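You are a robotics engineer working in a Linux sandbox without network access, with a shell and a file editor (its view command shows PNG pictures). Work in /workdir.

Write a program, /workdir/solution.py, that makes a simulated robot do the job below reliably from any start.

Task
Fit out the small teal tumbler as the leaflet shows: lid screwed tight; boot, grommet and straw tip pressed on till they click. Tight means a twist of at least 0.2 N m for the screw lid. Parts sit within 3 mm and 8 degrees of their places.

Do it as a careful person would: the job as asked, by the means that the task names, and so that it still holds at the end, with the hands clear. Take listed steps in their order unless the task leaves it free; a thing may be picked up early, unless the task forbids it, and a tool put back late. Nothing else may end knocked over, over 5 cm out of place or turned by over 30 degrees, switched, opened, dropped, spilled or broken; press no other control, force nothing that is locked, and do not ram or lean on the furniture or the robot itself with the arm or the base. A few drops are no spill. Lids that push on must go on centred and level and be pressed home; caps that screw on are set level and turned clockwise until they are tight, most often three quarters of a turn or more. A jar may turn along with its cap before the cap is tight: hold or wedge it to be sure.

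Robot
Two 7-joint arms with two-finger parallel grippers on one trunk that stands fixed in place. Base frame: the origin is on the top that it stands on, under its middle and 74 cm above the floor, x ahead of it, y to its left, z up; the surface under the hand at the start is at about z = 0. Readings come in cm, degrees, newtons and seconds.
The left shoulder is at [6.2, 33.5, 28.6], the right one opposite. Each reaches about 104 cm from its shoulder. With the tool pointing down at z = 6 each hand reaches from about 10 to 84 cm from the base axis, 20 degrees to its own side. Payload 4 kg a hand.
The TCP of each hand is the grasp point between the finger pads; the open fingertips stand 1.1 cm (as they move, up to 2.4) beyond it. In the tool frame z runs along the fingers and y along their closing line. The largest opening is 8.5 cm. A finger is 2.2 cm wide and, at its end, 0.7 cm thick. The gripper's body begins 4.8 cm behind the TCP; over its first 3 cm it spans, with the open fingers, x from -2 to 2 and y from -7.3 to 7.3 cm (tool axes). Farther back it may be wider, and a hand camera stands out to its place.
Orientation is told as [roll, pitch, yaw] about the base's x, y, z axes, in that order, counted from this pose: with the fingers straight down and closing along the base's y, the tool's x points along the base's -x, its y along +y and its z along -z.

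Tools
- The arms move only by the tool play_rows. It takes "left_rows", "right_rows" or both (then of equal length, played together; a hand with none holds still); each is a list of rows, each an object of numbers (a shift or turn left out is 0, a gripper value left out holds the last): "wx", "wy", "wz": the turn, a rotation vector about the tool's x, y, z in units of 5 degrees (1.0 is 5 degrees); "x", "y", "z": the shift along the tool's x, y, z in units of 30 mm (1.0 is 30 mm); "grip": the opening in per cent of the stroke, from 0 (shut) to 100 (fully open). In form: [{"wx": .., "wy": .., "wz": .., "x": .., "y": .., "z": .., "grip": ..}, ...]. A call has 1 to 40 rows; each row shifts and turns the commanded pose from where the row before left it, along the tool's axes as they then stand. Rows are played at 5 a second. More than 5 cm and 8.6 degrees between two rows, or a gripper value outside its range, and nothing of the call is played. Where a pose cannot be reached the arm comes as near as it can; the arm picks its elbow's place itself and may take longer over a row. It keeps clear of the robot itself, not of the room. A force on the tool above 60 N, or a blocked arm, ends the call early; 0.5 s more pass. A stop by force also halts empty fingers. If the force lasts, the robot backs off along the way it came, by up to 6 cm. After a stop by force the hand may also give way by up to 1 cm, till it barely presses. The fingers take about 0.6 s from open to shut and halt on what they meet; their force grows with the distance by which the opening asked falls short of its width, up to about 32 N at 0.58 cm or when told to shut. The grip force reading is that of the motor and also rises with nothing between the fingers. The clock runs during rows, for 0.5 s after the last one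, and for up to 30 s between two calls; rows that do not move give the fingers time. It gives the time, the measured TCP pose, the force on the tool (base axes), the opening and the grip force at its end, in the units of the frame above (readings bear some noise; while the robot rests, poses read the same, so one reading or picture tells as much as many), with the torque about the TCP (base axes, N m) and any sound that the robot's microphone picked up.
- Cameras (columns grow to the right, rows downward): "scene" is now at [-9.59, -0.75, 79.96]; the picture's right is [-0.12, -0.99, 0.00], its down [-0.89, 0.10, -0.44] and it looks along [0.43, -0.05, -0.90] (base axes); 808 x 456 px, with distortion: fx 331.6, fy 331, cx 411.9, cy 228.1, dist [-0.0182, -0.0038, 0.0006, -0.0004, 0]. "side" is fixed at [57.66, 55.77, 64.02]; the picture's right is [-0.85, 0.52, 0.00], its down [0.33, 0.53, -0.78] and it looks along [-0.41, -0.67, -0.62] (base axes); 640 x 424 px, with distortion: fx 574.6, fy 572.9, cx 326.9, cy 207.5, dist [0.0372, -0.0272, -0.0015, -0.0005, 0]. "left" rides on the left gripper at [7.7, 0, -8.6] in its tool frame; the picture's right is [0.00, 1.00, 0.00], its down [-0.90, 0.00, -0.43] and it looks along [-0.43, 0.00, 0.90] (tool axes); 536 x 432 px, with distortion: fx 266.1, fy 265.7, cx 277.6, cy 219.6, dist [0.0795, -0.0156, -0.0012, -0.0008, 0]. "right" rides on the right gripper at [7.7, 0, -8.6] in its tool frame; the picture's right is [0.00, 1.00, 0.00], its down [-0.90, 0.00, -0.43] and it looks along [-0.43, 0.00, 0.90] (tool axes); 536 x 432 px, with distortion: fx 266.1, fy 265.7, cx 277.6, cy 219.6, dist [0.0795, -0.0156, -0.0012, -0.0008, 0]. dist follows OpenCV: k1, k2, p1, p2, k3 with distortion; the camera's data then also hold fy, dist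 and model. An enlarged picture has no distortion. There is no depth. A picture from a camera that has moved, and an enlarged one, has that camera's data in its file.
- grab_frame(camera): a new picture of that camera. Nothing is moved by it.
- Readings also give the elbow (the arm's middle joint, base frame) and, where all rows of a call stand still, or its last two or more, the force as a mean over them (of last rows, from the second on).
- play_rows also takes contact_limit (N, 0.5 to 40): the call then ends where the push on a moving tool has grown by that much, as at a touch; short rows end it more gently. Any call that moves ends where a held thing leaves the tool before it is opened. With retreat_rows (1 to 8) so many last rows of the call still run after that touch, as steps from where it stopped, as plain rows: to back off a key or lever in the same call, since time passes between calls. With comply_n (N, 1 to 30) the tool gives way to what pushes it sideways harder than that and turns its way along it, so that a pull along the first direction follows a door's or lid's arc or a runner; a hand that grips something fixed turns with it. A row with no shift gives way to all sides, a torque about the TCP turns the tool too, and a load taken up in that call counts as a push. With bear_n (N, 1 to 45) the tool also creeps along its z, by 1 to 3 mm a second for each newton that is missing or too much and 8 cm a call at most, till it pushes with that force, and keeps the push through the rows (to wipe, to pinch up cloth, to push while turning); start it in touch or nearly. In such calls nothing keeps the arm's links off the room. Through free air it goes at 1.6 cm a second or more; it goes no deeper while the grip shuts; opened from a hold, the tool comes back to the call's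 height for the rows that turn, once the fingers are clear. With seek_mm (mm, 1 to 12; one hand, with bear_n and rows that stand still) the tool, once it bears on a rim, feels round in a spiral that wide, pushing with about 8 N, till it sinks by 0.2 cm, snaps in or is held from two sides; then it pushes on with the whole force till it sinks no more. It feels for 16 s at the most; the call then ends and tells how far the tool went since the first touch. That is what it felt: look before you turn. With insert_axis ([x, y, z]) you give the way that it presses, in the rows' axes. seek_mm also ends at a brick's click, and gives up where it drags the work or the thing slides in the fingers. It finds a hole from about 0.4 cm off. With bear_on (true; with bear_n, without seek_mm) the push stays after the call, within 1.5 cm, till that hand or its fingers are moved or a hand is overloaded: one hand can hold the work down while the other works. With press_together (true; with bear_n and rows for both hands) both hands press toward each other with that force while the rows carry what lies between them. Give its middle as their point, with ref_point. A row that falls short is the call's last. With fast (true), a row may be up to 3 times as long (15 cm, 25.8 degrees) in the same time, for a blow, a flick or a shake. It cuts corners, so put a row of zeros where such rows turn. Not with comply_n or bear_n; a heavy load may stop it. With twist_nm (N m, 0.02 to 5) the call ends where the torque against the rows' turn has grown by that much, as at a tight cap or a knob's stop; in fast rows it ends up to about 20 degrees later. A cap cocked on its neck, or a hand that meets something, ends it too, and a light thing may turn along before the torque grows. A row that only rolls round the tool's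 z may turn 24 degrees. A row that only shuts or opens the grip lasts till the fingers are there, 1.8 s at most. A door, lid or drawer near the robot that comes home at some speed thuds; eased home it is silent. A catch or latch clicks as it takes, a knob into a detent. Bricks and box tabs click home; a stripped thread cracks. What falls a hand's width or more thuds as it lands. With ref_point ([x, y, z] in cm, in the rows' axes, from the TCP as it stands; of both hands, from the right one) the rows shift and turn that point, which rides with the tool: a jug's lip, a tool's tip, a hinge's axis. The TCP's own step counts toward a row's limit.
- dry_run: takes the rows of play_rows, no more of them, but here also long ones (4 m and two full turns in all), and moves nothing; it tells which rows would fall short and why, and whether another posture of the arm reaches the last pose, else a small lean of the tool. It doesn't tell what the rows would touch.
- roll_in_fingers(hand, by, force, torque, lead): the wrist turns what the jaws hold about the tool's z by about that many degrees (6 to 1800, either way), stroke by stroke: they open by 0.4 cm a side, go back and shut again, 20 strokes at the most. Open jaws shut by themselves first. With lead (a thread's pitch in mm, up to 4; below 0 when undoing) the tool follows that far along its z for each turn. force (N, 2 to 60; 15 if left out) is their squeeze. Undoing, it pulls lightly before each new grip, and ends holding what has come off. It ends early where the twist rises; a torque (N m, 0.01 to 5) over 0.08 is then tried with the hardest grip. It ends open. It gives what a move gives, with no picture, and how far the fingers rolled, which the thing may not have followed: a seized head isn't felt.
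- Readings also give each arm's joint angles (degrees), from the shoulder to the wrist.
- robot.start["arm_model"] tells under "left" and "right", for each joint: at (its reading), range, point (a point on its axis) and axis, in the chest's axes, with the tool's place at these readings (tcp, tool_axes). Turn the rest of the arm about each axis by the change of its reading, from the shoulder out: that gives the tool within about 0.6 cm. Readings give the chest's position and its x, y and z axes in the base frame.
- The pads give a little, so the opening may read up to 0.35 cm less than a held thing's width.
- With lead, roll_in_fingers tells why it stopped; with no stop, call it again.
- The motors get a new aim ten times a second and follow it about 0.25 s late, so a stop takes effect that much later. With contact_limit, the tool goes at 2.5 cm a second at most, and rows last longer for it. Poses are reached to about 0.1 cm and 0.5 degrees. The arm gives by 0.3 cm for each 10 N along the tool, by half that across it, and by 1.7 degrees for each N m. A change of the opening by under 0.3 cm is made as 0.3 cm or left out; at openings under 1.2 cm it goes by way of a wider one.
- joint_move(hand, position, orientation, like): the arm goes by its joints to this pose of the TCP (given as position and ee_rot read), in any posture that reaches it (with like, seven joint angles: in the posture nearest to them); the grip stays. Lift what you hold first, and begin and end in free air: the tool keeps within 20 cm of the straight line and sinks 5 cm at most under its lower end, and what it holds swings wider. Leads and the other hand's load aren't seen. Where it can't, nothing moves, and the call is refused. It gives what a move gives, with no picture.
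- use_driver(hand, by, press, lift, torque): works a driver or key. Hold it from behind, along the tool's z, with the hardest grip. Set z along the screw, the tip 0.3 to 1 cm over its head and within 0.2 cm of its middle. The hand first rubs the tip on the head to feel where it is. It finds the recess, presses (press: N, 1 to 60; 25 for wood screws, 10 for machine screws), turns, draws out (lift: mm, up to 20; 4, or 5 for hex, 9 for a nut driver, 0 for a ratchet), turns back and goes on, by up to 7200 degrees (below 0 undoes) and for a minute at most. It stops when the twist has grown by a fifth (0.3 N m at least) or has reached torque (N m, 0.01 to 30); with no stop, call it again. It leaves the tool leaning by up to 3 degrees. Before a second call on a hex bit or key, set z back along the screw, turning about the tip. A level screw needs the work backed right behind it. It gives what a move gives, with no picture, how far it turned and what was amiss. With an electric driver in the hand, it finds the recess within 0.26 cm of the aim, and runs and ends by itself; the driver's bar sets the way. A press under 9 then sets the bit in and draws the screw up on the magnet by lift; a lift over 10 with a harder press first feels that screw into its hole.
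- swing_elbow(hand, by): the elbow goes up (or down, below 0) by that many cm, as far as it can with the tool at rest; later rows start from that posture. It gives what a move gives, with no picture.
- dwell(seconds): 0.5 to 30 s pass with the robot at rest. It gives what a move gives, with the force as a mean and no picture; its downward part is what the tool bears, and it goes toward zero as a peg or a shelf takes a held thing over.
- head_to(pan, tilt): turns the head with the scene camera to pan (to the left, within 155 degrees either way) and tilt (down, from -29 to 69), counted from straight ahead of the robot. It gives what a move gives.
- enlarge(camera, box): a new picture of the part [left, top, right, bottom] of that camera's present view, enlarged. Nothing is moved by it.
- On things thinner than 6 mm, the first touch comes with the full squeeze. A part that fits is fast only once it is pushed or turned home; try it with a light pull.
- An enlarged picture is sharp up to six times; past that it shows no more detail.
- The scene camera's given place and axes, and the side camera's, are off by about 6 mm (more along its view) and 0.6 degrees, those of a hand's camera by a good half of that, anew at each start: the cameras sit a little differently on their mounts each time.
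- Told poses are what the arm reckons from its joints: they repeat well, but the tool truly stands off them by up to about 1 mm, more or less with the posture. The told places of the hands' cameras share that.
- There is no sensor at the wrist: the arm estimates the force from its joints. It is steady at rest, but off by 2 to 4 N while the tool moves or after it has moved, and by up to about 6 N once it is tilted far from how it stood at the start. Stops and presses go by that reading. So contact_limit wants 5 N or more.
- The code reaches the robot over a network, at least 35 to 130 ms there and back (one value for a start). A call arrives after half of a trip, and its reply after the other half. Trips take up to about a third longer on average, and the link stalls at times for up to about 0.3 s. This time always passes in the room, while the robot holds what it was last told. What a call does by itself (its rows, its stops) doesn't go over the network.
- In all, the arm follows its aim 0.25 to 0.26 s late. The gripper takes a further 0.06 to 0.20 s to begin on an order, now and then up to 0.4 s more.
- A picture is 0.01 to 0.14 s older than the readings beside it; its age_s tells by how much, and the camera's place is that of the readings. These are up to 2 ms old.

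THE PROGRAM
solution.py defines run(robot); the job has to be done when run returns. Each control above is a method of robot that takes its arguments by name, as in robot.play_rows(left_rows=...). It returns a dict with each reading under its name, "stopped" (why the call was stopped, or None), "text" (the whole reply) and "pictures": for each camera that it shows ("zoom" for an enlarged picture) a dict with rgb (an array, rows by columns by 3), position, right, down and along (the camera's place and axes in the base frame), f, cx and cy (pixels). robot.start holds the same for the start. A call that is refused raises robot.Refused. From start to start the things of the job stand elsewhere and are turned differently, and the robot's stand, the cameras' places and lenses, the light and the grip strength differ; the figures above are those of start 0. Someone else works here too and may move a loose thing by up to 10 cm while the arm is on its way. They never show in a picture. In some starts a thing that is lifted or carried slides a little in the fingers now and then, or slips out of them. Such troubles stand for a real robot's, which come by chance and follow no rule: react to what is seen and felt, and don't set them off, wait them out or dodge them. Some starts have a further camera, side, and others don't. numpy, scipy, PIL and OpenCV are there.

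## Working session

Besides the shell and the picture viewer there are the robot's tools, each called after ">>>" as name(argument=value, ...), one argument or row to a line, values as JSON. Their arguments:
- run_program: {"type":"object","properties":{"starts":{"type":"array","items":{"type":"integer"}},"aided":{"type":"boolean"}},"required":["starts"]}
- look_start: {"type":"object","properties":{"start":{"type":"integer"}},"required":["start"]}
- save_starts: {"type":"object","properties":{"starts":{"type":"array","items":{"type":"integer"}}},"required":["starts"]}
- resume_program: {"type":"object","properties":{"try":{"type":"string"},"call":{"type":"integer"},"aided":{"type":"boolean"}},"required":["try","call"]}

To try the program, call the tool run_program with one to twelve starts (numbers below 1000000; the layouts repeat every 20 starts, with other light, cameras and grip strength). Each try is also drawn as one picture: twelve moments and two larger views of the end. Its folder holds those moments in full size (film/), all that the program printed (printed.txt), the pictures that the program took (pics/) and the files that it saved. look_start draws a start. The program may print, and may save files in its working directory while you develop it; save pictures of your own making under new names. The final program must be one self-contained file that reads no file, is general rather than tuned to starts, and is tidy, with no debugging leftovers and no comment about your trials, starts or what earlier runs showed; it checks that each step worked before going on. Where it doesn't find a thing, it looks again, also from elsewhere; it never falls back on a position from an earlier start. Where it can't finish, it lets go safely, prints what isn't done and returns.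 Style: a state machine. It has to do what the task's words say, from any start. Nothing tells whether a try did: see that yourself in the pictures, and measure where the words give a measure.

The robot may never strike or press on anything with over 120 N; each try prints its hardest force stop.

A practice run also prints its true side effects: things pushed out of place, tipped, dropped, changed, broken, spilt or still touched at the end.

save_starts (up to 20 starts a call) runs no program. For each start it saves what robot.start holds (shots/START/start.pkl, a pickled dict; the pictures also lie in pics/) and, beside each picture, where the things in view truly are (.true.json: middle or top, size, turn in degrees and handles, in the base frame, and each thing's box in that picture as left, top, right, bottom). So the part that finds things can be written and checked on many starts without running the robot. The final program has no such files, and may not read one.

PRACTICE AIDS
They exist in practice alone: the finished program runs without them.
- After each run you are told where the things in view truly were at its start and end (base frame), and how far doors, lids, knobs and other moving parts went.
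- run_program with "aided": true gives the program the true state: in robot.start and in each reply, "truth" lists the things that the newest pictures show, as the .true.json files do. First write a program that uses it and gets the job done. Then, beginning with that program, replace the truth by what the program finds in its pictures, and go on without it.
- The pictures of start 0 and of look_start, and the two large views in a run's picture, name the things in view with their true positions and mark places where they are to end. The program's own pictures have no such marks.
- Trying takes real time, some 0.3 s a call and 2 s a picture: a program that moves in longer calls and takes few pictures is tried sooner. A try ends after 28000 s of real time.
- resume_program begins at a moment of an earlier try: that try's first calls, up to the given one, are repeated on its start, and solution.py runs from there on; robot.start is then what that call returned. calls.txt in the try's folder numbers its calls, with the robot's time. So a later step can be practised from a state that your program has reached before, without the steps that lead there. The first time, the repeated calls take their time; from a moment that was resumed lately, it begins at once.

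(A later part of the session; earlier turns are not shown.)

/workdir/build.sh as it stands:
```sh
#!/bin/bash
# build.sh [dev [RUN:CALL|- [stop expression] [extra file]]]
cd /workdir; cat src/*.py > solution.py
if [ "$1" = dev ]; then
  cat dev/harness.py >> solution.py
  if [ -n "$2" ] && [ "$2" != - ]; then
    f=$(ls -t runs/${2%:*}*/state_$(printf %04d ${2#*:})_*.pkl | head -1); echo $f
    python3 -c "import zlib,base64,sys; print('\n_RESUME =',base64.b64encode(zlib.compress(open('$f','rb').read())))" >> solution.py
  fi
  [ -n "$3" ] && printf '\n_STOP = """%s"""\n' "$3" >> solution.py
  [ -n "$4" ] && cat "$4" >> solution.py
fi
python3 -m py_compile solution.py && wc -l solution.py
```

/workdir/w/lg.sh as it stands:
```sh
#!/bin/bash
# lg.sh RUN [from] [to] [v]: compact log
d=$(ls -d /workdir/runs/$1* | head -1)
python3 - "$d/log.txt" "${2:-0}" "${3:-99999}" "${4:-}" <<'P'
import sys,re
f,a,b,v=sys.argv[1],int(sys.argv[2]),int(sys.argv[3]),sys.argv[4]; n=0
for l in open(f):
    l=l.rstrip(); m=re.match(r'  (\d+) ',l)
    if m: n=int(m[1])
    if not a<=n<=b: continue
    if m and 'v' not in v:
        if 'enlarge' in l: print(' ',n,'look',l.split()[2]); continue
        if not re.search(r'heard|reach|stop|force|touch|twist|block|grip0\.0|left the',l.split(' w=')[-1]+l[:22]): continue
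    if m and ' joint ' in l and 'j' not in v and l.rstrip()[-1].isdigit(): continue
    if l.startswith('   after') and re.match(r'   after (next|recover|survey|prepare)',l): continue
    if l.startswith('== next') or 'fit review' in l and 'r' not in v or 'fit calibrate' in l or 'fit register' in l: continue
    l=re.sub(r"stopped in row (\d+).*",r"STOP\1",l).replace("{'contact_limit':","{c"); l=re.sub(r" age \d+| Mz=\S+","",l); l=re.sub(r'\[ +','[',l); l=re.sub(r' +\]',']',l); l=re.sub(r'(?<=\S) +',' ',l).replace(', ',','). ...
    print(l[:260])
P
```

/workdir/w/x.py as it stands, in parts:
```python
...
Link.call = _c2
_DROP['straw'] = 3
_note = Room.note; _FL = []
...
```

```bash
cd /workdir; w/lg.sh 027_start320 160 205 v | cut -c1-230; echo; w/lg.sh 027_start325 138 180 v | cut -c1-230
```

```text
  161 enlarge right [188,172,366,316]
     fit pick:lid score 0.84 shown 1.00 step [-0.08 0.04 0.03] [0.01 0. -0.]
  162 r n2 t=250.1 p=[32.06,-15.76,6.72] r=[0.0,0.1,120.7] F=[1.2,1.4,0.3] w=7.44 T[32.1,-15.8,2.8]/0 T[21.6,-1.5,6.8]/0
  163 r n6 t=252.1 p=[32.01,-15.72,4.35] r=[0.1,0.1,120.7] F=[0.6,0.6,1.6] w=7.44 T[32.1,-15.8,2.8]/0 T[21.6,-1.5,6.8]/0 {c 7}
  164 r grip0.0 t=253.7 p=[32.02,-15.72,4.36] r=[0.1,0.1,120.7] F=[0.7,0.6,1.6] w=5.96 T[32.0,-15.8,2.8]/0 T[21.6,-1.5,6.8]/0
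  165 r n9 t=256.1 p=[32.09,-15.74,8.36] r=[0.0,0.1,120.7] F=[1.2,1.9,-0.5] w=5.96 T[32.1,-15.8,6.7]/0 T[21.6,-1.5,6.8]/0 {c 15}
   after pick cpu 0.5: lid at [32.13 -15.73 6.79] err [0.03 0.07 0.09] tilt 0.1/0
== line_up lid [165]
  168 r n2 t=260.7 p=[21.69,-1.5,20.35] r=[0.2,-0.1,134.9] F=[2.6,-0.2,1.1] w=5.96 T[21.7,-1.6,18.7]/0 T[21.6,-1.5,6.8]/0
  169 enlarge right [175,181,381,347]
     fit see_hold score 0.80 shown 0.99 step [0.05 0.08 -0.01] [0.23 0.4 0.01]
     fit see_hold score 0.80 shown 0.99 step [0.07 0.08 -0.02] [0.26 0.56 0.02]
     fit cup_shift score 0.77 shown 0.23 step [-0.02 0.05 -0.] [-0. 0. 0.]
     held lid at [21.7 -1.57 18.78] err [0. 0.03 0.08] tilt 0.2/0 | top seal at [21.65 -1.42 12.93] err [-0.05 -0.02 0.03] tilt 0.0/0
  170 r n3 t=262.1 p=[21.63,-1.33,17.09] r=[0.2,-0.1,134.9] F=[1.6,1.3,1.0] w=5.88 T[21.7,-1.4,15.5]/0 T[21.6,-1.5,6.8]/0
  171 enlarge right [185,194,374,346]
     fit see_hold score 0.69 shown 0.98 step [0.01 -0.04 -0.] [-0.04 0.07 -0.03]
     fit see_hold score 0.71 shown 0.98 step [0.02 -0.04 -0.01] [-0.06 0.16 -0.11]
     fit cup_shift score 0.75 shown 0.13 step [0.05 0.06 -0.] [-0. -0. -0.]
     held lid at [21.68 -1.38 15.53] err [-0.02 0.02 0.03] tilt 0.3/0 | top seal at [21.7 -1.36 12.93] err [-0. 0.04 0.03] tilt 0.0/0
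   after line_up cpu 0.5: lid at [21.68 -1.38 15.53] err [-0.02 0.02 0.03] tilt 0.3/0
== insert lid [171]
  172 r n2 t=263.4 p=[21.63,-1.36,16.76] r=[0.2,-0.1,134.9] F=[0.3,1.1,0.7] w=5.88 T[21.7,-1.4,15.1]/0 T[21.6,-1.5,6.8]/0
  173 r n2 t=264.3 p=[21.59,-1.25,16.54] r=[0.2,-0.1,134.9] F=[0.0,1.2,2.3] w=5.88 T[21.7,-1.3,14.9]/0 T[21.6,-1.5,6.8]/0
  174 r n2 t=265.3 p=[21.7,-1.3,16.3] r=[0.2,-0.1,134.9] F=[1.1,2.4,0.6] w=5.88 T[21.8,-1.4,14.7]/0 T[21.6,-1.5,6.8]/0
  175 r n3 t=266.5 p=[21.76,-1.3,15.83] r=[0.2,-0.1,134.9] F=[0.4,1.2,0.8] w=5.88 T[21.8,-1.4,14.2]/0 T[21.6,-1.5,6.8]/0 {c 6.0} STOP3
  176 r n2 t=267.5 p=[21.63,-1.25,15.53] r=[0.2,-0.1,134.9] F=[0.1,1.5,2.9] w=5.88 T[21.7,-1.3,13.9]/0 T[21.6,-1.5,6.8]/0 {c 6.0}
  177 r n10 t=268.8 p=[21.63,-1.27,15.49] r=[0.2,-0.1,134.9] F=[3.2,0.0,0.8] w=5.88 T[21.7,-1.4,13.9]/1 T[21.6,-1.5,6.8]/0 {c 6.0} STOP4
!! lid: it catches on the way in
  178 r n4 t=270.2 p=[21.6,-1.29,17.89] r=[-0.1,0.1,135.3] F=[3.0,0.7,1.1] w=5.88 T[21.7,-1.4,16.3]/1 T[21.6,-1.5,6.8]/0
   after insert cpu 0.0: lid at [21.66 -1.34 16.33] err [-0.04 0.06 0.03] tilt 0.6/1
== line_up lid [178]
  180 r n2 t=272.7 p=[21.62,-1.33,20.34] r=[-0.1,0.1,150.0] F=[1.6,2.1,-0.1] w=5.88 T[21.7,-1.4,18.7]/1 T[21.6,-1.5,6.8]/0
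  181 enlarge right [171,170,389,346]
     fit see_hold score 0.75 shown 0.98 step [-0.02 -0.01 -0.01] [-0.15 0.3 0.]
     fit see_hold score 0.79 shown 0.98 step [0. -0.01 -0.03] [-0.2 0.56 -0.02]
     fit cup_shift score 0.82 shown 0.31 step [-0.02 -0.04 0.] [-0.01 0.01 -0.]
     held lid at [21.68 -1.35 18.78] err [-0.02 0.05 -0.02] tilt 0.8/1 | top seal at [21.68 -1.39 12.93] err [-0.02 0.01 0.03] tilt 0.0/0
  182 r n3 t=274.1 p=[21.55,-1.38,17.05] r=[-0.1,0.1,150.0] F=[1.3,2.2,0.6] w=5.88 T[21.6,-1.4,15.5]/1 T[21.6,-1.5,6.8]/0
  183 enlarge right [181,186,379,346]
     fit see_hold score 0.69 shown 0.98 step [0.01 -0.01 -0.] [-0.08 0.13 -0.]
     fit see_hold score 0.73 shown 0.98 step [0.02 -0.01 -0.02] [-0.09 0.31 -0.03]
     fit cup_shift score 0.59 shown 0.19 step [0.03 -0.05 0.] [0. 0. -0.]
     held lid at [21.63 -1.39 15.5] err [0.03 0.01 -0.] tilt 0.9/1 | top seal at [21.71 -1.44 12.93] err [0.01 -0.04 0.03] tilt 0.0/0
   after line_up cpu 0.5: lid at [21.63 -1.39 15.5] err [0.03 0.01 -0.] tilt 0.9/1
== insert lid [183]
  184 r n2 t=275.4 p=[21.75,-1.48,16.75] r=[-0.1,0.1,150.0] F=[1.2,-0.2,2.5] w=5.88 T[21.8,-1.5,15.1]/1 T[21.6,-1.5,6.8]/0
  185 r n2 t=276.3 p=[21.75,-1.49,16.53] r=[-0.1,0.1,150.0] F=[0.9,-0.6,0.7] w=5.88 T[21.8,-1.5,14.9]/1 T[21.6,-1.5,6.8]/0
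  186 r n2 t=277.3 p=[21.75,-1.48,16.26] r=[-0.1,0.1,150.0] F=[1.2,0.7,1.5] w=5.88 T[21.8,-1.5,14.7]/1 T[21.6,-1.5,6.8]/0
  187 r n3 t=278.4 p=[21.73,-1.46,15.72] r=[-0.1,-0.1,150.0] F=[2.5,2.3,6.3] w=5.88 T[21.8,-1.5,14.1]/4 T[21.6,-1.4,6.8]/1 {c 6.0}
  188 r n10 t=279.9 p=[21.77,-1.42,15.42] r=[0.0,0.1,150.0] F=[2.4,-0.4,1.5] w=5.88 T[21.8,-1.4,13.9]/12 T[21.6,-1.4,6.8]/1 {c 6.0} STOP5
  189 r n9 t=281.3 p=[21.74,-1.52,15.3] r=[-0.1,0.1,150.0] F=[1.3,1.1,2.6] w=5.88 T[21.8,-1.6,13.7]/10 T[21.6,-1.5,6.8]/0 {c 6.0} STOP4
  190 r n8 t=282.5 p=[21.76,-1.52,15.24] r=[0.0,0.0,150.0] F=[1.0,1.6,1.6] w=5.88 T[21.8,-1.6,13.7]/8 T[21.6,-1.5,6.8]/0 {c 6.0} STOP3
!! lid: it catches on the way in
  191 r n4 t=284.0 p=[21.68,-1.54,17.88] r=[-0.1,0.1,150.0] F=[1.7,1.9,-0.8] w=5.88 T[21.7,-1.6,16.3]/8 T[21.6,-1.5,6.8]/0
   after insert cpu 0.0: lid at [21.76 -1.55 16.33] err [0.06 0.05 0.03] tilt 0.9/8
== line_up lid [191]
  194 r n2 t=289.0 p=[21.62,-1.5,20.34] r=[-0.2,0.0,-164.9] F=[1.9,0.1,-0.2] w=5.88 T[21.7,-1.5,18.8]/8 T[21.6,-1.5,6.8]/0
  195 enlarge right [164,163,391,346]
     fit see_hold score 0.47 shown 0.98 step [0.03 0.01 -0.] [-0.7 -2.35 -0.06]
     fit see_hold score 0.82 shown 0.98 step [0.09 0.02 -0.06] [1.35 -8.76 0.44]
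     fit cup_shift score 0.77 shown 0.40 step [0.03 0.03 0.] [0.01 0. -0.]
     held lid at [21.74 -1.45 18.84] err [0.04 0.05 0.04] tilt 8.1/8 | top seal at [21.74 -1.41 12.93] err [0.04 0.09 0.03] tilt 0.0/0
  196 r n3 t=290.5 p=[21.43,-1.49,16.99] r=[1.5,7.9,-164.6] F=[1.7,1.4,3.0] w=5.88 T[21.7,-1.4,15.4]/1 T[21.6,-1.5,6.8]/0
  197 enlarge right [175,184,381,350]
     fit see_hold score 0.79 shown 0.98 step [0.01 -0.02 0.] [-0.2 0.11 -0.12]
     fit see_hold score 0.79 shown 0.98 step [0.01 -0.02 0.01] [-0.22 0.05 -0.22]
     fit cup_shift score 0.92 shown 0.26 step [-0.05 -0. -0.] [0. 0. -0.]
     held lid at [21.77 -1.41 15.52] err [0.07 -0.01 0.12] tilt 0.3/1 | top seal at [21.69 -1.41 12.93] err [-0.01 0.09 0.03] tilt 0.0/0
   after line_up cpu 0.5: lid at [21.77 -1.41 15.52] err [0.07 -0.01 0.12] tilt 0.3/1
== insert lid [197]
  198 r n2 t=291.8 p=[21.23,-1.53,16.67] r=[1.4,7.8,-164.6] F=[0.9,1.6,1.4] w=5.88 T[21.5,-1.5,15.1]/1 T[21.6,-1.5,6.8]/0
  199 r n2 t=292.8 p=[21.24,-1.55,16.39] r=[1.5,7.9,-164.6] F=[-0.1,1.8,1.2] w=5.88 T[21.5,-1.5,14.8]/1 T[21.6,-1.5,6.8]/0
  200 r n2 t=293.7 p=[21.25,-1.55,16.19] r=[1.5,7.9,-164.6] F=[0.0,1.4,1.0] w=5.88 T[21.5,-1.5,14.6]/1 T[21.6,-1.5,6.8]/0
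  201 r n3 t=295.0 p=[21.26,-1.5,15.78] r=[1.4,8.2,-164.7] F=[0.9,-0.2,0.7] w=5.88 T[21.5,-1.5,14.2]/1 T[21.6,-1.5,6.8]/0 {c 6.0} STOP3
  202 r n2 t=295.9 p=[21.17,-1.51,15.49] r=[1.3,7.7,-164.7] F=[0.5,1.3,1.7] w=5.88 T[21.5,-1.5,13.9]/0 T[21.6,-1.5,6.8]/0 {c 6.0}
  203 r n10 t=297.2 p=[21.28,-1.47,15.36] r=[1.3,7.7,-164.8] F=[1.8,-0.2,0.1] w=5.88 T[21.5,-1.5,13.8]/1 T[21.6,-1.5,6.8]/0 {c 6.0} STOP4
  204 r n9 t=298.7 p=[21.14,-1.51,14.91] r=[1.3,7.7,-164.2] F=[1.1,1.3,1.5] w=5.88 T[21.4,-1.5,13.4]/1 T[21.5,-1.5,6.8]/1 {c 6.0} STOP4
  205 r n7 t=299.8 p=[21.15,-1.5,14.91] r=[1.3,7.7,-164.2] F=[0.7,0.0,1.4] w=5.88 T[21.4,-1.5,13.4]/1 T[21.5,-1.5,6.8]/1 {c 6.0} STOP3

  139 enlarge right [154,168,332,312]
     fit pick:seal score 0.93 shown 0.84 step [-0.03 -0.04 -0.] [0. -0. -0.]
  140 r n2 t=226.0 p=[25.19,23.47,7.24] r=[-0.2,-0.1,-88.9] F=[-2.1,0.1,0.9] w=2.48 T[23.1,23.3,2.9]/0 T[23.8,-3.4,6.8]/0
  141 r n5 t=227.6 p=[25.2,23.45,5.36] r=[-0.2,-0.1,-88.9] F=[-1.6,0.8,0.6] w=2.48 T[23.1,23.3,2.9]/0 T[23.8,-3.4,6.8]/0 {c 7}
  142 r grip0.0 t=228.8 p=[25.19,23.44,5.35] r=[-0.2,-0.1,-88.9] F=[-0.9,1.2,0.8] w=1.09 T[23.2,23.4,3.0]/4 T[23.8,-3.4,6.8]/0
  143 r n10 t=231.4 p=[25.18,23.45,9.31] r=[-0.2,-0.1,-88.9] F=[-1.1,2.6,-0.6] w=1.09 T[23.2,23.4,7.0]/4 T[23.8,-3.4,6.8]/0 {c 15}
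   after pick cpu 0.3: seal at [23.15 23.39 6.89] err [-0.05 -0.01 -0.11] tilt 0.0/4
== line_up seal [143]
  147 r n2 t=237.7 p=[25.05,-1.92,20.44] r=[0.0,0.2,-45.0] F=[-1.9,2.7,1.7] w=1.09 T[23.6,-3.3,18.2]/4 T[23.8,-3.4,6.8]/0
  148 enlarge right [148,178,324,320]
     fit see_hold score 0.86 shown 0.66 step [0.04 0.16 -0.] [3.97 0.16 0.21]
     fit see_hold score 0.87 shown 0.66 step [0.05 0.17 -0.01] [4.18 0.35 0.09]
     fit cup_shift score 0.59 shown 0.41 step [0.12 0.11 0.] [0.01 -0. -0.]
     held seal at [23.68 -3.23 18.16] err [0.08 0.07 -0.04] tilt 3.8/4 | top handle at [23.36 -4.52 8.51] err [-0.04 0.38 0.11] tilt 0.0/0
  149 r n3 t=239.2 p=[24.94,-1.99,17.13] r=[3.7,-0.2,-44.6] F=[-3.0,1.4,1.0] w=1.09 T[23.6,-3.3,14.7]/1 T[23.8,-3.4,6.8]/0
  150 enlarge right [160,197,315,321]
     fit see_hold score 0.85 shown 0.66 step [0. 0.01 -0.] [0.23 0.03 0.04]
     fit see_hold score 0.85 shown 0.66 step [0.01 0.01 -0.01] [0.21 0.1 0.06]
     fit cup_shift score 0.52 shown 0.29 step [0.03 -0.01 0.] [0.01 -0.01 -0.]
     held seal at [23.7 -3.2 14.74] err [0.1 0.1 0.04] tilt 0.3/0 | top handle at [23.4 -4.54 8.51] err [-0. 0.36 0.11] tilt 0.0/0
   after line_up cpu 0.5: seal at [23.7 -3.2 14.74] err [0.1 0.1 0.04] tilt 0.3/0
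== insert seal [150]
  151 r n2 t=240.5 p=[25.02,-2.03,16.83] r=[3.6,-0.2,-44.6] F=[-2.7,0.3,1.3] w=1.09 T[23.7,-3.3,14.4]/1 T[23.8,-3.4,6.8]/0
  152 r n2 t=241.5 p=[24.97,-2.03,16.57] r=[3.6,-0.2,-44.6] F=[-0.9,0.1,1.6] w=1.09 T[23.7,-3.3,14.2]/1 T[23.8,-3.4,6.8]/0
  153 r n2 t=242.6 p=[24.99,-1.99,16.33] r=[3.6,-0.2,-44.6] F=[-1.4,0.8,1.9] w=1.09 T[23.7,-3.3,13.9]/1 T[23.8,-3.4,6.8]/0
  154 r n9 t=244.3 p=[24.99,-2.02,15.82] r=[3.9,-0.2,-44.6] F=[-2.8,1.9,2.7] w=1.09 T[23.7,-3.3,13.4]/0 T[23.8,-3.4,6.8]/0 {c 6.0} STOP6
  155 r n6 t=245.6 p=[24.98,-1.96,15.73] r=[3.9,-0.2,-44.6] F=[0.4,0.2,1.5] w=1.09 T[23.7,-3.3,13.3]/0 T[23.7,-3.4,6.8]/0 {c 6.0} STOP3
!! seal: it catches on the way in
  156 r n4 t=247.1 p=[25.0,-1.96,17.91] r=[4.2,-0.5,-45.1] F=[-1.9,-0.3,0.6] w=1.09 T[23.7,-3.3,15.5]/0 T[23.8,-3.4,6.8]/0
   after insert cpu 0.0: seal at [23.78 -3.16 15.5] err [0.08 0.14 0.] tilt 0.3/0
== line_up seal [156]
  158 r n2 t=249.3 p=[25.04,-2.02,20.4] r=[4.0,-0.3,-45.1] F=[-1.5,1.2,0.9] w=1.09 T[23.7,-3.3,18.0]/0 T[23.8,-3.4,6.8]/0
  159 enlarge right [148,177,327,321]
     fit see_hold score 0.81 shown 0.66 step [0.01 -0.01 -0.] [0.2 0.24 0.14]
     fit see_hold score 0.82 shown 0.66 step [0.02 -0. -0.01] [0.16 0.35 0.11]
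     fit cup_shift score 0.56 shown 0.42 step [-0.03 0.03 0.] [0. -0. -0.]
     held seal at [23.78 -3.21 18.01] err [0.08 0.09 0.01] tilt 0.3/0 | top handle at [23.37 -4.51 8.51] err [-0.03 0.39 0.11] tilt 0.0/0
  160 r n3 t=250.8 p=[24.93,-2.05,17.06] r=[4.3,-0.6,-44.7] F=[-1.2,1.4,2.6] w=1.09 T[23.7,-3.4,14.7]/1 T[23.8,-3.4,6.8]/0
  161 enlarge right [160,196,315,321]
     fit see_hold score 0.84 shown 0.65 step [-0.04 0.01 -0.] [0.1 -0.23 -0.27]
     fit see_hold score 0.85 shown 0.66 step [-0.03 0.01 -0.02] [0.01 -0.05 -0.16]
     fit cup_shift score 0.52 shown 0.29 step [0.02 -0.05 0.] [0.01 -0.01 -0.]
     held seal at [23.74 -3.28 14.67] err [0.04 0.12 -0.03] tilt 0.3/1 | top handle at [23.39 -4.56 8.51] err [-0.01 0.34 0.11] tilt 0.0/0
   after line_up cpu 0.4: seal at [23.74 -3.28 14.67] err [0.04 0.12 -0.03] tilt 0.3/1
== insert seal [161]
  162 r n2 t=252.1 p=[24.84,-1.94,16.81] r=[4.2,-0.6,-44.7] F=[-0.6,2.0,1.8] w=1.09 T[23.6,-3.3,14.4]/1 T[23.8,-3.4,6.8]/0
  163 r n2 t=253.1 p=[24.88,-1.91,16.53] r=[4.2,-0.6,-44.7] F=[-0.5,1.6,2.3] w=1.09 T[23.6,-3.2,14.1]/1 T[23.8,-3.4,6.8]/0
  164 r n2 t=254.1 p=[24.87,-1.92,16.31] r=[4.2,-0.6,-44.7] F=[-1.7,1.0,1.6] w=1.09 T[23.6,-3.2,13.9]/1 T[23.8,-3.4,6.8]/0
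  165 r n9 t=255.7 p=[24.82,-1.86,15.95] r=[4.2,-0.6,-44.7] F=[-1.7,0.9,4.0] w=1.09 T[23.5,-3.2,13.5]/0 T[23.8,-3.4,6.8]/0 {c 6.0} STOP5
  166 r n7 t=257.0 p=[24.81,-1.81,15.93] r=[4.2,-0.4,-44.7] F=[-2.8,1.1,3.4] w=1.09 T[23.5,-3.1,13.5]/0 T[23.8,-3.4,6.8]/0 {c 6.0} STOP3
!! seal: it catches on the way in
  167 r n3 t=258.4 p=[24.87,-2.01,17.91] r=[4.6,-0.1,-45.2] F=[-2.5,1.2,1.4] w=1.09 T[23.6,-3.3,15.5]/0 T[23.8,-3.4,6.8]/0
   after insert cpu 0.0: seal at [23.66 -3.21 15.51] err [0.06 0.09 0.01] tilt 0.4/0
== line_up seal [167]
  169 r n2 t=260.8 p=[25.26,-2.38,20.41] r=[4.3,-0.4,-60.1] F=[-2.6,0.9,0.5] w=1.09 T[23.7,-3.3,18.0]/0 T[23.8,-3.4,6.8]/0
  170 enlarge right [142,169,332,322]
     fit see_hold score 0.86 shown 0.66 step [0.03 -0.02 -0.] [0.4 0.53 0.33]
     fit see_hold score 0.86 shown 0.66 step [0.04 -0.02 -0.01] [0.38 0.68 0.22]
     fit cup_shift score 0.60 shown 0.50 step [0.03 0.06 0.] [-0. 0. 0.]
     held seal at [23.74 -3.22 18.03] err [0.04 0.08 0.03] tilt 0.6/0 | top handle at [23.42 -4.5 8.51] err [0.02 0.4 0.11] tilt 0.0/0
  171 r n3 t=262.4 p=[25.2,-2.38,17.12] r=[4.7,-0.7,-59.7] F=[-0.9,-0.5,1.8] w=1.09 T[23.6,-3.3,14.7]/0 T[23.8,-3.4,6.8]/0
  172 enlarge right [152,185,321,321]
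     fit see_hold score 0.80 shown 0.66 step [-0.02 0.04 -0.] [-0.04 -0.18 -0.09]
     fit see_hold score 0.81 shown 0.66 step [-0.01 0.04 -0.02] [-0.09 -0.05 0.04]
     fit cup_shift score 0.52 shown 0.37 step [0.03 -0.06 0.] [0.01 -0.01 -0.]
     held seal at [23.75 -3.23 14.73] err [0.05 0.07 0.03] tilt 0.0/0 | top handle at [23.45 -4.55 8.51] err [0.05 0.35 0.11] tilt 0.0/0
   after line_up cpu 0.4: seal at [23.75 -3.23 14.73] err [0.05 0.07 0.03] tilt 0.0/0
== insert seal [172]
  173 r n2 t=263.7 p=[25.28,-2.51,16.79] r=[4.6,-0.7,-59.7] F=[-1.0,-0.5,2.3] w=1.09 T[23.7,-3.5,14.4]/0 T[23.8,-3.4,6.8]/0
  174 r n2 t=264.7 p=[25.4,-2.53,16.59] r=[4.7,-0.7,-59.7] F=[-1.6,0.4,2.3] w=1.09 T[23.8,-3.4,14.2]/0 T[23.8,-3.4,6.8]/0
  175 r n2 t=265.7 p=[25.3,-2.47,16.3] r=[4.7,-0.7,-59.7] F=[-1.0,-0.2,2.0] w=1.09 T[23.8,-3.4,13.9]/0 T[23.8,-3.4,6.8]/0
  176 r n9 t=268.1 p=[25.29,-2.36,15.35] r=[4.7,-0.7,-59.7] F=[-0.8,0.6,2.8] w=1.09 T[23.7,-3.3,12.9]/0 T[23.8,-3.4,6.8]/0 {c 6.0} STOP9
  177 r n4 t=269.5 p=[25.29,-2.34,15.34] r=[4.6,-0.7,-59.7] F=[-0.7,0.0,3.0] w=1.09 T[23.7,-3.3,12.9]/0 T[23.8,-3.4,6.8]/0 {c 6.0} STOP4
  178 r grip1.6 t=270.5 p=[25.29,-2.34,15.34] r=[4.6,-0.7,-59.7] F=[-0.4,0.2,2.4] w=1.6 T[23.7,-3.4,12.9]/0 T[23.8,-3.4,6.8]/0
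  179 r n4 t=271.9 p=[25.34,-2.37,14.77] r=[4.6,-0.7,-59.7] F=[-1.5,1.2,2.6] w=1.6 T[23.7,-3.4,12.9]/0 T[23.8,-3.4,6.8]/0 {c 12}
  180 r grip2.5 t=272.9 p=[25.34,-2.38,14.76] r=[4.6,-0.7,-59.7] F=[-1.5,1.2,2.6] w=2.48 T[23.7,-3.4,12.9]/0 T[23.8,-3.4,6.8]/0
```

```bash
cd /workdir; grep -n "^== " runs/027_start320/log.txt | grep straw | head -12; grep -n "^== " runs/027_start325/log.txt | grep straw | head -5;  w/lg.sh 027_start320 324 333 vj | cut -c1-200
```

```text
581:== inspect straw [317]
593:== pick straw [321]
603:== next straw [328]
605:== line_up straw [328]
613:== recover straw [332]
617:== survey straw [334]
636:== next straw [342]
638:== check straw [342]
665:== straighten straw [360]
691:== check straw [382]
713:== next straw [396]
584:== inspect straw [314]
595:== pick straw [317]
606:== next straw [325]
608:== line_up straw [325]
616:== recover straw [329]
  324 enlarge right [188,139,367,282]
     fit pick:straw score 0.86 shown 0.91 step [0.04 0.09 0.] [0.01 -0.02 0.]
  325 r n2 t=513.4 p=[32.93,-24.35,21.87] r=[0.0,0.0,120.6] F=[2.9,-1.6,1.1] w=2.6 T[32.9,-24.4,9.1]/0 T[21.7,-1.3,6.8]/0
  326 r n9 t=515.7 p=[32.95,-24.34,18.02] r=[0.0,0.0,120.7] F=[2.3,-0.7,2.5] w=2.6 T[32.9,-24.4,9.1]/0 T[21.7,-1.3,6.8]/0 {c 7}
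  327 r grip0.0 t=516.9 p=[32.95,-24.34,18.02] r=[0.0,0.0,120.7] F=[2.3,-0.9,2.6] w=0.8 T[33.0,-24.4,9.1]/0 T[21.7,-1.3,6.8]/0
  328 r n10 t=519.5 p=[32.96,-24.3,22.0] r=[0.0,0.0,120.7] F=[2.3,1.3,0.6] w=0.8 T[33.0,-24.4,13.1]/0 T[21.7,-1.3,6.8]/0 {c 15}
   after pick cpu 0.2: straw at [32.97 -24.28 13.08] err [-0.03 0.12 -0.02] tilt 0.0/0
== line_up straw [328]
  329 r joint t=521.5 p=[31.08,-11.52,29.31] r=[0.3,0.6,165.6] F=[1.3,-1.1,-0.2] w=0.8 T[31.2,-11.6,20.4]/1 T[21.7,-1.3,6.8]/0
  330 r joint t=523.5 p=[21.82,-1.26,37.04] r=[0.1,0.1,-149.9] F=[3.6,1.6,-0.1] w=0.8 T[21.9,-1.2,28.1]/0 T[21.7,-1.3,6.8]/0
!! FORCED DROP straw [21.82 -1.26 37.04]
  331 r grip1.8 t=524.8 p=[21.82,-1.26,37.03] r=[0.1,0.1,-150.0] F=[3.5,1.6,-0.1] w=1.84 T[22.0,-1.2,10.1]/4 T[21.7,-1.3,6.8]/0 heard: thud
  332 r grip0.0 t=525.8 p=[21.82,-1.26,37.03] r=[0.1,0.1,-150.0] F=[3.6,1.5,-0.1] w=0.0 T[22.0,-1.2,10.1]/4 T[21.7,-1.3,6.8]/0
   after line_up cpu 0.1: straw at [21.83 -1.26 28.11] err [-0.17 -0.06 18.01] tilt 0.1/4
!! straw: the right arm was stopped: the held thing left the tool (forced)
== recover straw [332]
  333 l grip8.5 t=526.8 p=[34.01,44.96,47.02] r=[0.2,0.0,-179.8] F=[1.3,-1.2,0.0] w=8.52 T[22.0,-1.2,10.1]/4 T[21.7,-1.3,6.8]/0
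```

```bash
cd /workdir; sed -i "s/_DROP\['straw'\] = 3/_DROP['straw'] = 1/" w/x.py; ./build.sh dev 027_start320:328 "" w/x.py
```

```text
runs/027_start320/state_0328_line_up.pkl
2497 solution.py
```

>>> resume_program(
  try="027_start320",
  call=328,
  aided=true,
)

```text
start 320: the program ran to its end; ended at 1769 s after 520 calls; force stops 0; side effects: none; picture: runs/028_start320/film.png
truly, at the start (base frame, cm): silicone boot middle [21.5, -1.5, 1.3], turned -82.0 degrees; ring handle middle [23.3, 15.6, 5.9], turned -69.0 degrees; seal ring middle [20.2, 25.0, 2.9], turned -69.0 degrees; drinking straw middle [32.9, -24.4, 9.1], turned -108.0 degrees; daisy topper middle [23.8, -16.8, 3.2], turned -108.0 degrees; small teal tumbler middle [35.5, 17.6, 4.6], turned -57.0 degrees; screw lid middle [32.1, -15.8, 2.8], turned -73.0 degrees; straw grommet middle [25.5, -11.6, 2.0], turned -108.0 degrees; straw tip middle [22.1, -22.1, 3.9], turned -108.0 degrees; tumbler leaflet middle [54.3, -0.3, 13.3], turned -91.0 degrees; cup parts board middle [27.6, 21.1, 4.6], turned -69.0 degrees; mica tub middle [61.5, -62.0, 3.5], turned -74.0 degrees; lid parts board middle [29.5, -18.6, 1.7], turned -108.0 degrees
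truly, at the end (base frame, cm): silicone boot middle [21.9, -1.5, 1.3], turned -127.0 degrees; ring handle middle [20.4, -1.8, 8.4], turned -165.0 degrees; seal ring middle [21.8, -1.5, 12.9], turned -86.0 degrees; drinking straw middle [21.8, -1.5, 10.1], turned -158.0 degrees; daisy topper middle [34.7, 11.8, 1.9], turned -80.0 degrees; small teal tumbler middle [21.9, -1.5, 6.8], turned -106.0 degrees; screw lid middle [21.9, -1.5, 12.8], turned -139.0 degrees; straw grommet middle [21.9, -1.5, 14.0], turned -97.0 degrees; straw tip middle [36.0, 4.9, 1.3], turned -127.0 degrees
[329] FORCED DROP straw [ 31.11 -11.56  29.25]
[331] straw: the right arm was stopped: the held thing left the tool (forced)
[341] straw foot [ 30.6  -11.5    4.12] truth {'name': 'drinking straw', 'centre': [30.1, -2.9, 1.4], 'size': [0.8, 0.8, 17.8], 'yaw': 73.0, 'tilt': 97, 'foot_top_z': [0.0, 2.8], 'n': 341}
[526] tip: it does not click
[556] daisy: it has moved
[657] daisy: it slipped out of the fingers
[677] daisy: it is not seen in its place
[685] daisy: it is not seen in its place
[698] daisy: it is not where it was seen
[714] daisy: it is not where it was seen
[735] daisy: it is not where it was seen
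[740] daisy: joint_move was refused: it found no way there; nothing moved
[752] daisy: joint_move was refused: it found no way there; nothing moved
[770] daisy: it is not where it was seen
[785] daisy: it is not where it was seen
[799] daisy: it is not where it was seen
[816] daisy: it is not where it was seen
[831] daisy: it is not where it was seen
[846] Not done: daisy, tip
cpu 553
```

```bash
cd /workdir; w/lg.sh 028 500 700 | cut -c1-210 | grep -v "look_for.*\(nothing\)" | head -190
```

```text
   after insert cpu 0.1: tip at [21.54 -1.16 19.81] err [-0.16 0.44 0.51] tilt 0.0/7
== check tip [505]
  508 look left
     fit cup_shift score 0.80 shown 0.55 step [-0. -0.08 -0.] [-0. -0.01 -0.]
     fit see_lean score 0.50 shown 0.34 step [-0. 0.01 -0.] [2.77 -2.31 -0.]
     fit <genexpr>:tip score 0.51 shown 1.00 step [0.01 0.01 -0.02] [0.22 -0.01 3.19]
     fit <genexpr>:tip score 0.86 shown 1.00 step [0.24 0.05 -0.44] [3.6 0.8 0.29]
     look_on_cup tip at [21.54 -1.47 19.35] err [-0.16 0.13 0.05] tilt 6.5/7
   after check cpu 0.7: tip at [21.54 -1.47 19.35] err [-0.16 0.13 0.05] tilt 6.5/7
== press tip [508]
  509 l grip0.0 t=833.6 p=[21.55,-1.21,26.13] r=[0.0,-0.1,0.1] F=[0.5,0.9,-0.6] w=0.0 T[21.7,-1.6,19.3]/7 T[21.8,-1.3,6.8]/0
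  511 l n17 t=837.8 p=[21.58,-1.37,22.98] r=[0.0,-0.1,0.1] F=[0.2,0.3,1.8] w=0.0 T[21.7,-1.7,19.3]/4 T[21.7,-1.4,6.8]/0 {c 6} STOP14
   after press cpu 0.1: tip at [21.54 -1.47 19.35] err [-0.16 0.33 0.05] tilt 6.5/3
!! tip: it does not click
== recover tip [526]
== survey tip [528]
  534 look scene
     fit <genexpr>:board score 0.96 shown 1.00 step [0.08 -0.07 -0.04] [-0.04 0.02 0.06]
     fit <genexpr>:board score 0.93 shown 1.00 step [0.11 0.29 -0.04] [0.01 0. -0.43]
  535 look scene
  536 look scene
== strip tip [536]
   after strip cpu 0.0: tip at [22.07 -1.03 19.35] err [0.37 0.77 0.05] tilt 6.5/3
== pick tip [536]
  541 look right
     fit pick:tip score 0.94 shown 0.87 step [-0.25 -0.65 0.01] [7.62 -4.22 -0.14]
  544 r grip0.0 t=884.4 p=[21.81,-1.77,21.29] r=[-0.2,2.4,-98.8] F=[1.1,1.1,3.8] w=1.28 T[21.8,-1.8,19.3]/4 T[21.8,-1.5,6.8]/0
   after pick cpu 0.5: tip at [21.83 -1.65 23.35] err [0.03 0.15 0.05] tilt 2.4/4
== lay_down tip [545]
  548 r n18 t=895.4 p=[36.07,4.98,3.41] r=[-0.1,-0.2,-150.0] F=[1.1,1.1,2.0] w=1.24 T[35.9,4.9,1.3]/2 T[21.8,-1.5,6.8]/0 {c 6.0} STOP18
  549 r n3 t=896.7 p=[36.07,4.99,3.41] r=[-0.1,-0.2,-150.0] F=[0.3,-0.1,1.4] w=1.24 T[35.9,4.9,1.3]/2 T[21.8,-1.5,6.8]/0 {c 6.0} STOP3
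   after lay_down cpu 0.3: tip at [36.08 5. 1.48] err [0.08 0.1 0.18] tilt 0.2/0
== strip tip [551]
   after strip cpu 0.0: daisy at [21.86 -1.26 15.25] err [0.06 0.34 -0.05] tilt 0.0/0
== pick daisy [551]
  556 look right
     fit pick:daisy score 0.22 shown 0.84 step [-0.03 -0.16 0.08] [0.78 0.09 2.51]
   after pick cpu 0.5: daisy at [21.86 -1.26 15.25] err [0.06 0.34 -0.05] tilt 0.0/0
!! daisy: it has moved
== recover daisy [556]
== survey daisy [558]
  565 look scene
     fit <genexpr>:board score 0.95 shown 1.00 step [0.06 -0.14 -0.04] [-0.05 0.05 -0.01]
     fit <genexpr>:board score 0.92 shown 1.00 step [0.07 0.23 -0.02] [-0. -0.01 -0.48]
  566 look scene
  567 look scene
     look_for 0.58 tip at [35.88 5.02 1.32] err [-0.12 0.12 0.02] tilt 1.8/0
     fit settled:tip score 0.58 shown 1.00 step [-0. -0. -0.] [-0. -0. -0.]
== strip daisy [567]
   after strip cpu 0.0: daisy at [21.88 -1.29 15.25] err [0.08 0.31 -0.05] tilt 0.0/0
== pick daisy [567]
  573 look left
     fit pick:daisy score 0.75 shown 0.87 step [-0.29 -0.23 0.03] [0.2 -0.35 0.94]
  576 l grip0.0 t=940.3 p=[21.58,-1.52,17.28] r=[-0.2,-0.2,74.9] F=[1.5,0.2,0.7] w=3.52 T[21.6,-1.5,15.3]/3 T[21.7,-1.5,6.8]/0
   after pick cpu 0.4: daisy at [21.59 -1.53 22.63] err [-0.01 -0.03 -0.07] tilt 0.4/3
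== lay_down daisy [577]
  581 l n18 t=955.1 p=[38.99,-7.08,2.58] r=[0.2,0.2,179.8] F=[1.9,0.4,0.6] w=3.52 T[39.0,-7.1,0.6]/3 T[21.8,-1.5,6.8]/0 {c 6.0} STOP18
   after lay_down cpu 0.3: daisy at [38.99 -7.05 0.58] err [-0.01 0.05 -0.02] tilt 0.1/0
== strip daisy [584]
   after strip cpu 0.0: straw at [22.15 -1.04 10.11] err [0.25 0.36 0.01] tilt 174.9/177
== pick straw [584]
  593 look right
     fit pick:straw score 0.80 shown 0.37 step [-0.18 -0.13 -0.04] [-1.42 1.47 -0.]
  596 r grip0.0 t=980.9 p=[21.59,-1.46,18.96] r=[2.4,1.7,-76.3] F=[2.2,0.6,2.0] w=0.8 T[21.9,-1.4,10.1]/178 T[21.8,-1.5,6.8]/0
   after pick cpu 0.4: straw at [21.93 -1.3 26.75] err [-0.07 0.2 -0.05] tilt 176.9/177
== hand_over straw [597]
  598 look right
     fit see_hold score 0.66 shown 0.88 step [-0.1 0.04 -0.] [-0.07 -0.92 -0.04]
     fit see_hold score 0.64 shown 0.88 step [0.29 0.05 -0.46] [-0.08 -1.87 -0.18]
  606 look left
     fit see_hold score 0.82 shown 0.94 step [0.14 0.06 0.12] [-0.12 -0.53 -0.04]
     fit see_hold score 0.86 shown 0.95 step [-0.41 0.01 0.21] [-0.32 1.62 0.05]
  609 l grip0.0 t=1010.7 p=[39.0,-1.35,24.95] r=[82.0,-53.5,-170.0] F=[3.9,1.6,-0.8] w=0.8 T[39.6,-10.4,24.2]/85 T[21.8,-1.4,6.8]/0
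   after hand_over cpu 3.6: straw at [39.55 -10.24 24.14] err [0.05 0.16 -0.06] tilt 85.2/85
== line_up straw [611]
  618 look left
     fit see_hold score 0.68 shown 0.88 step [0.1 0.15 0.] [-0.16 -0.48 0.09]
     fit see_hold score 0.66 shown 0.88 step [-0.24 0.18 0.4] [-0.07 0.34 0.44]
     fit cup_shift score 0.70 shown 0.55 step [-0.21 -0.08 -0.] [0. -0. 0.]
     held straw at [21.73 -1.19 28.1] err [-0.27 0.01 0.2] tilt 0.4/0 | top grommet at [21.67 -1.36 13.96] err [-0.13 0.04 -0.04] tilt 0.0/0
  620 look left
     fit cup_shift score 0.87 shown 0.77 step [0.02 0.03 -0.] [0.02 -0.04 -0.]
     held straw at [21.6 -1.39 24.84] err [-0.2 0.11 0.14] tilt 0.4/0 | top grommet at [21.69 -1.33 13.96] err [-0.11 0.07 -0.04] tilt 0.0/0
   after line_up cpu 0.5: straw at [21.6 -1.39 24.84] err [-0.2 0.11 0.14] tilt 0.4/0
== insert straw [620]
  626 l n7 t=1041.3 p=[21.81,-1.57,19.24] r=[0.0,0.1,29.9] F=[0.9,-0.7,0.1] w=0.8 T[21.9,-1.5,10.1]/0 T[21.9,-1.5,6.8]/0 {c 6.0} STOP5
  627 l n5 t=1042.5 p=[21.81,-1.58,19.24] r=[0.1,0.1,29.9] F=[0.9,-0.7,-0.1] w=0.8 T[21.9,-1.5,10.1]/0 T[21.9,-1.5,6.8]/0 {c 6.0} STOP3
   after insert cpu 0.0: straw at [21.69 -1.33 10.1] err [-0.11 0.17 0.] tilt 0.0/0
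== check straw [629]
  635 look left
     fit cup_shift score 0.76 shown 0.76 step [0.18 -0.11 -0.] [-0.01 0.01 -0.]
     fit see_lean score 0.65 shown 0.37 step [-0. -0. -0.] [0.49 -0.39 0.]
  640 look left
     fit cup_shift score 0.77 shown 0.82 step [-0.15 0.05 -0.01] [0.02 -0.03 -0.]
     fit <genexpr>:straw score 0.64 shown 0.37 step [-0. -0. -0.06] [-0.02 -0.18 -0.64]
     fit <genexpr>:straw score 0.78 shown 0.34 step [0.02 -0.06 -0.38] [-0.36 -1.42 -0.03]
     look_on_cup straw at [21.92 -1.47 9.72] err [0.12 0.03 -0.38] tilt 1.8/0
   after check cpu 1.9: straw at [21.92 -1.47 10.1] err [0.12 0.03 -0.] tilt 1.8/0
== inspect daisy [640]
  644 look left
     fit look_for:daisy score 0.72 shown 1.00 step [-0.12 0.03 -0.05] [-0.02 0.01 0.09]
     look_for 0.71 daisy at [38.83 -7.06 0.65] err [-0.17 0.04 0.05] tilt 1.7/0
  645 look left
     fit look_for:daisy score 0.91 shown 1.00 step [0.04 0.04 -0.08] [0.06 0.04 0.17]
     look_for 0.85 daisy at [38.86 -7.01 0.57] err [-0.14 0.09 -0.03] tilt 0.0/0
     fit settled:daisy score 0.91 shown 1.00 step [-0. -0. 0.01] [0. -0. 0.02]
   after inspect cpu 7.4: daisy at [38.87 -7.01 0.56] err [-0.13 0.09 -0.04] tilt 0.0/0
== pick daisy [645]
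  648 look left
     fit pick:daisy score 0.84 shown 1.00 step [0.02 0.05 -0.] [-0. 0. -0.01]
  651 l grip0.0 t=1088.2 p=[38.85,-6.94,2.64] r=[0.0,-0.1,-0.1] F=[0.5,-0.1,2.0] w=2.4 T[39.0,-7.0,0.6]/6 T[21.9,-1.5,6.8]/0
   after pick cpu 0.3: daisy at [38.89 -6.96 4.59] err [-0.21 0.04 -0.01] tilt 0.0/6
== line_up daisy [652]
  656 look left
     fit see_hold score 0.24 shown 0.74 step [-0.07 -0.05 -0.] [-0.31 -0.71 0.32]
     fit see_hold score 0.26 shown 0.73 step [-0.17 -0.04 0.11] [0.34 -3.9 0.58]
     fit see_hold score 0.21 shown 0.81 step [0.54 -0.16 -0.79] [-2.24 -17.84 2.39]
     fit see_hold score 0.22 shown 0.76 step [-0.07 -0.22 -0.37] [0.02 -10.41 6.21]
     fit see_hold score 0.40 shown 0.71 step [-0.36 -0.07 -0.72] [-4.34 -4.81 -3.33]
     fit see_hold score 0.24 shown 0.69 step [-0.28 -0. -0.17] [-11.65 15.6 -9.71]
     fit cup_shift score 0.75 shown 0.39 step [-0.17 0.11 -0.] [-0. -0. -0.]
     fit see_lean score 0.75 shown 0.36 step [0. -0. -0.] [-0.32 2.7 0.]
     held daisy at [22.15 -1.45 24.83] err [0.15 -0.05 0.73] tilt 45.2/6 | top straw at [21.57 -1.38 10.1] err [-0.23 0.12 -0.] tilt 0.9/0
   after line_up cpu 0.6: daisy at [21.71 -1.39 20.82] err [-0.49 -0.09 0.62] tilt 0.1/45
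!! daisy: it slipped out of the fingers
== recover daisy [657]
  658 l grip4.1 t=1099.3 p=[20.67,-1.49,21.37] r=[-0.7,-45.3,10.1] F=[1.6,-1.2,0.9] w=4.12 T[34.6,9.4,2.3]/78 T[21.9,-1.5,6.8]/0 heard: thud
== survey daisy [659]
  666 look scene
     fit <genexpr>:board score 0.95 shown 1.00 step [0.08 -0.2 -0.04] [-0.03 0.02 0.04]
     fit <genexpr>:board score 0.93 shown 1.00 step [0.08 0.17 -0.04] [0.01 0. -0.52]
  667 look scene
  668 look scene
     look_for 0.61 tip at [35.93 4.95 1.32] err [-0.07 0.05 0.02] tilt 2.1/0
     fit settled:tip score 0.62 shown 1.00 step [-0.01 -0. -0.] [-0. -0. -0.]
== check daisy [668]
  673 look right
     fit cup_shift score 0.78 shown 0.61 step [-0.08 0.09 0.01] [0. -0.01 0.]
  677 look right
     fit cup_shift score 0.87 shown 0.71 step [0.04 -0.07 0.] [0.01 -0.01 0.]
     fit <genexpr>:daisy score 0.07 shown 0.85 step [-0.01 0.01 -0.4] [-0.01 -0.01 0.22]
     fit <genexpr>:daisy score 0.16 shown 0.84 step [0.66 -0.23 0.13] [4.21 -4.31 -3.39]
     look_on_cup daisy: none
!! daisy: it is not seen in its place
   after check cpu 6.7: daisy at [21.93 -1.29 15.25] err [-12.77 -13.09 13.35] tilt 0.0/95
== check daisy [677]
  681 look right
     fit cup_shift score 0.79 shown 0.60 step [0. -0.02 0.01] [0. -0.01 0.]
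  685 look right
     fit cup_shift score 0.74 shown 0.59 step [-0.09 -0.04 0.] [-0.01 -0.02 0.]
     fit <genexpr>:daisy score 0.05 shown 0.85 step [0.01 0. 0.17] [0.01 -0.03 -10.7]
     fit <genexpr>:daisy score 0.14 shown 0.85 step [0.66 -0.23 0.17] [2.83 -1.19 -3.37]
     look_on_cup daisy: none
!! daisy: it is not seen in its place
   after check cpu 7.0: daisy: none
== survey daisy [685]
  690 look scene
     fit <genexpr>:board score 0.93 shown 1.00 step [0.1 -0.23 -0.04] [-0.05 0.05 -0.05]
     fit <genexpr>:board score 0.91 shown 1.00 step [0.09 0.15 -0.02] [-0. -0.01 -0.53]
  691 look scene
  692 look scene
     look_for 0.46 daisy at [35.26 12.06 0.57] err [0.56 0.26 -1.33] tilt 14.2/95
     look_for 0.58 tip at [35.91 4.93 1.32] err [-0.09 0.03 0.02] tilt 1.8/0
     fit settled:tip score 0.56 shown 1.00 step [-0. -0. -0.] [-0. -0. -0.]
     look_for 0.54 daisy at [55.87 22.25 1.67] err [21.17 10.45 -0.23] tilt 91.5/95
     fit settled:daisy score 0.49 shown 0.97 step [-0.01 -0. -0.] [0. 0. 0.41]
== inspect daisy [692]
  698 look left
     fit look_for:daisy score 0.09 shown 1.00 step [0.09 -0.33 0.24] [0.02 -0.01 -3.18]
     look_for 0.15 daisy at [55.27 24.99 1.39] err [20.57 13.19 -0.51] tilt 36.4/95
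     fit look_for:daisy score 0.09 shown 1.00 step [0.09 -0.33 0.24] [0.02 -0.01 -3.18]
     look_for 0.28 daisy at [45.04 14.25 1.35] err [10.34 2.45 -0.55] tilt 50.0/95
   after inspect cpu 9.4: daisy: none
!! daisy: it is not where it was seen
== recover daisy [698]
== survey daisy [700]
```

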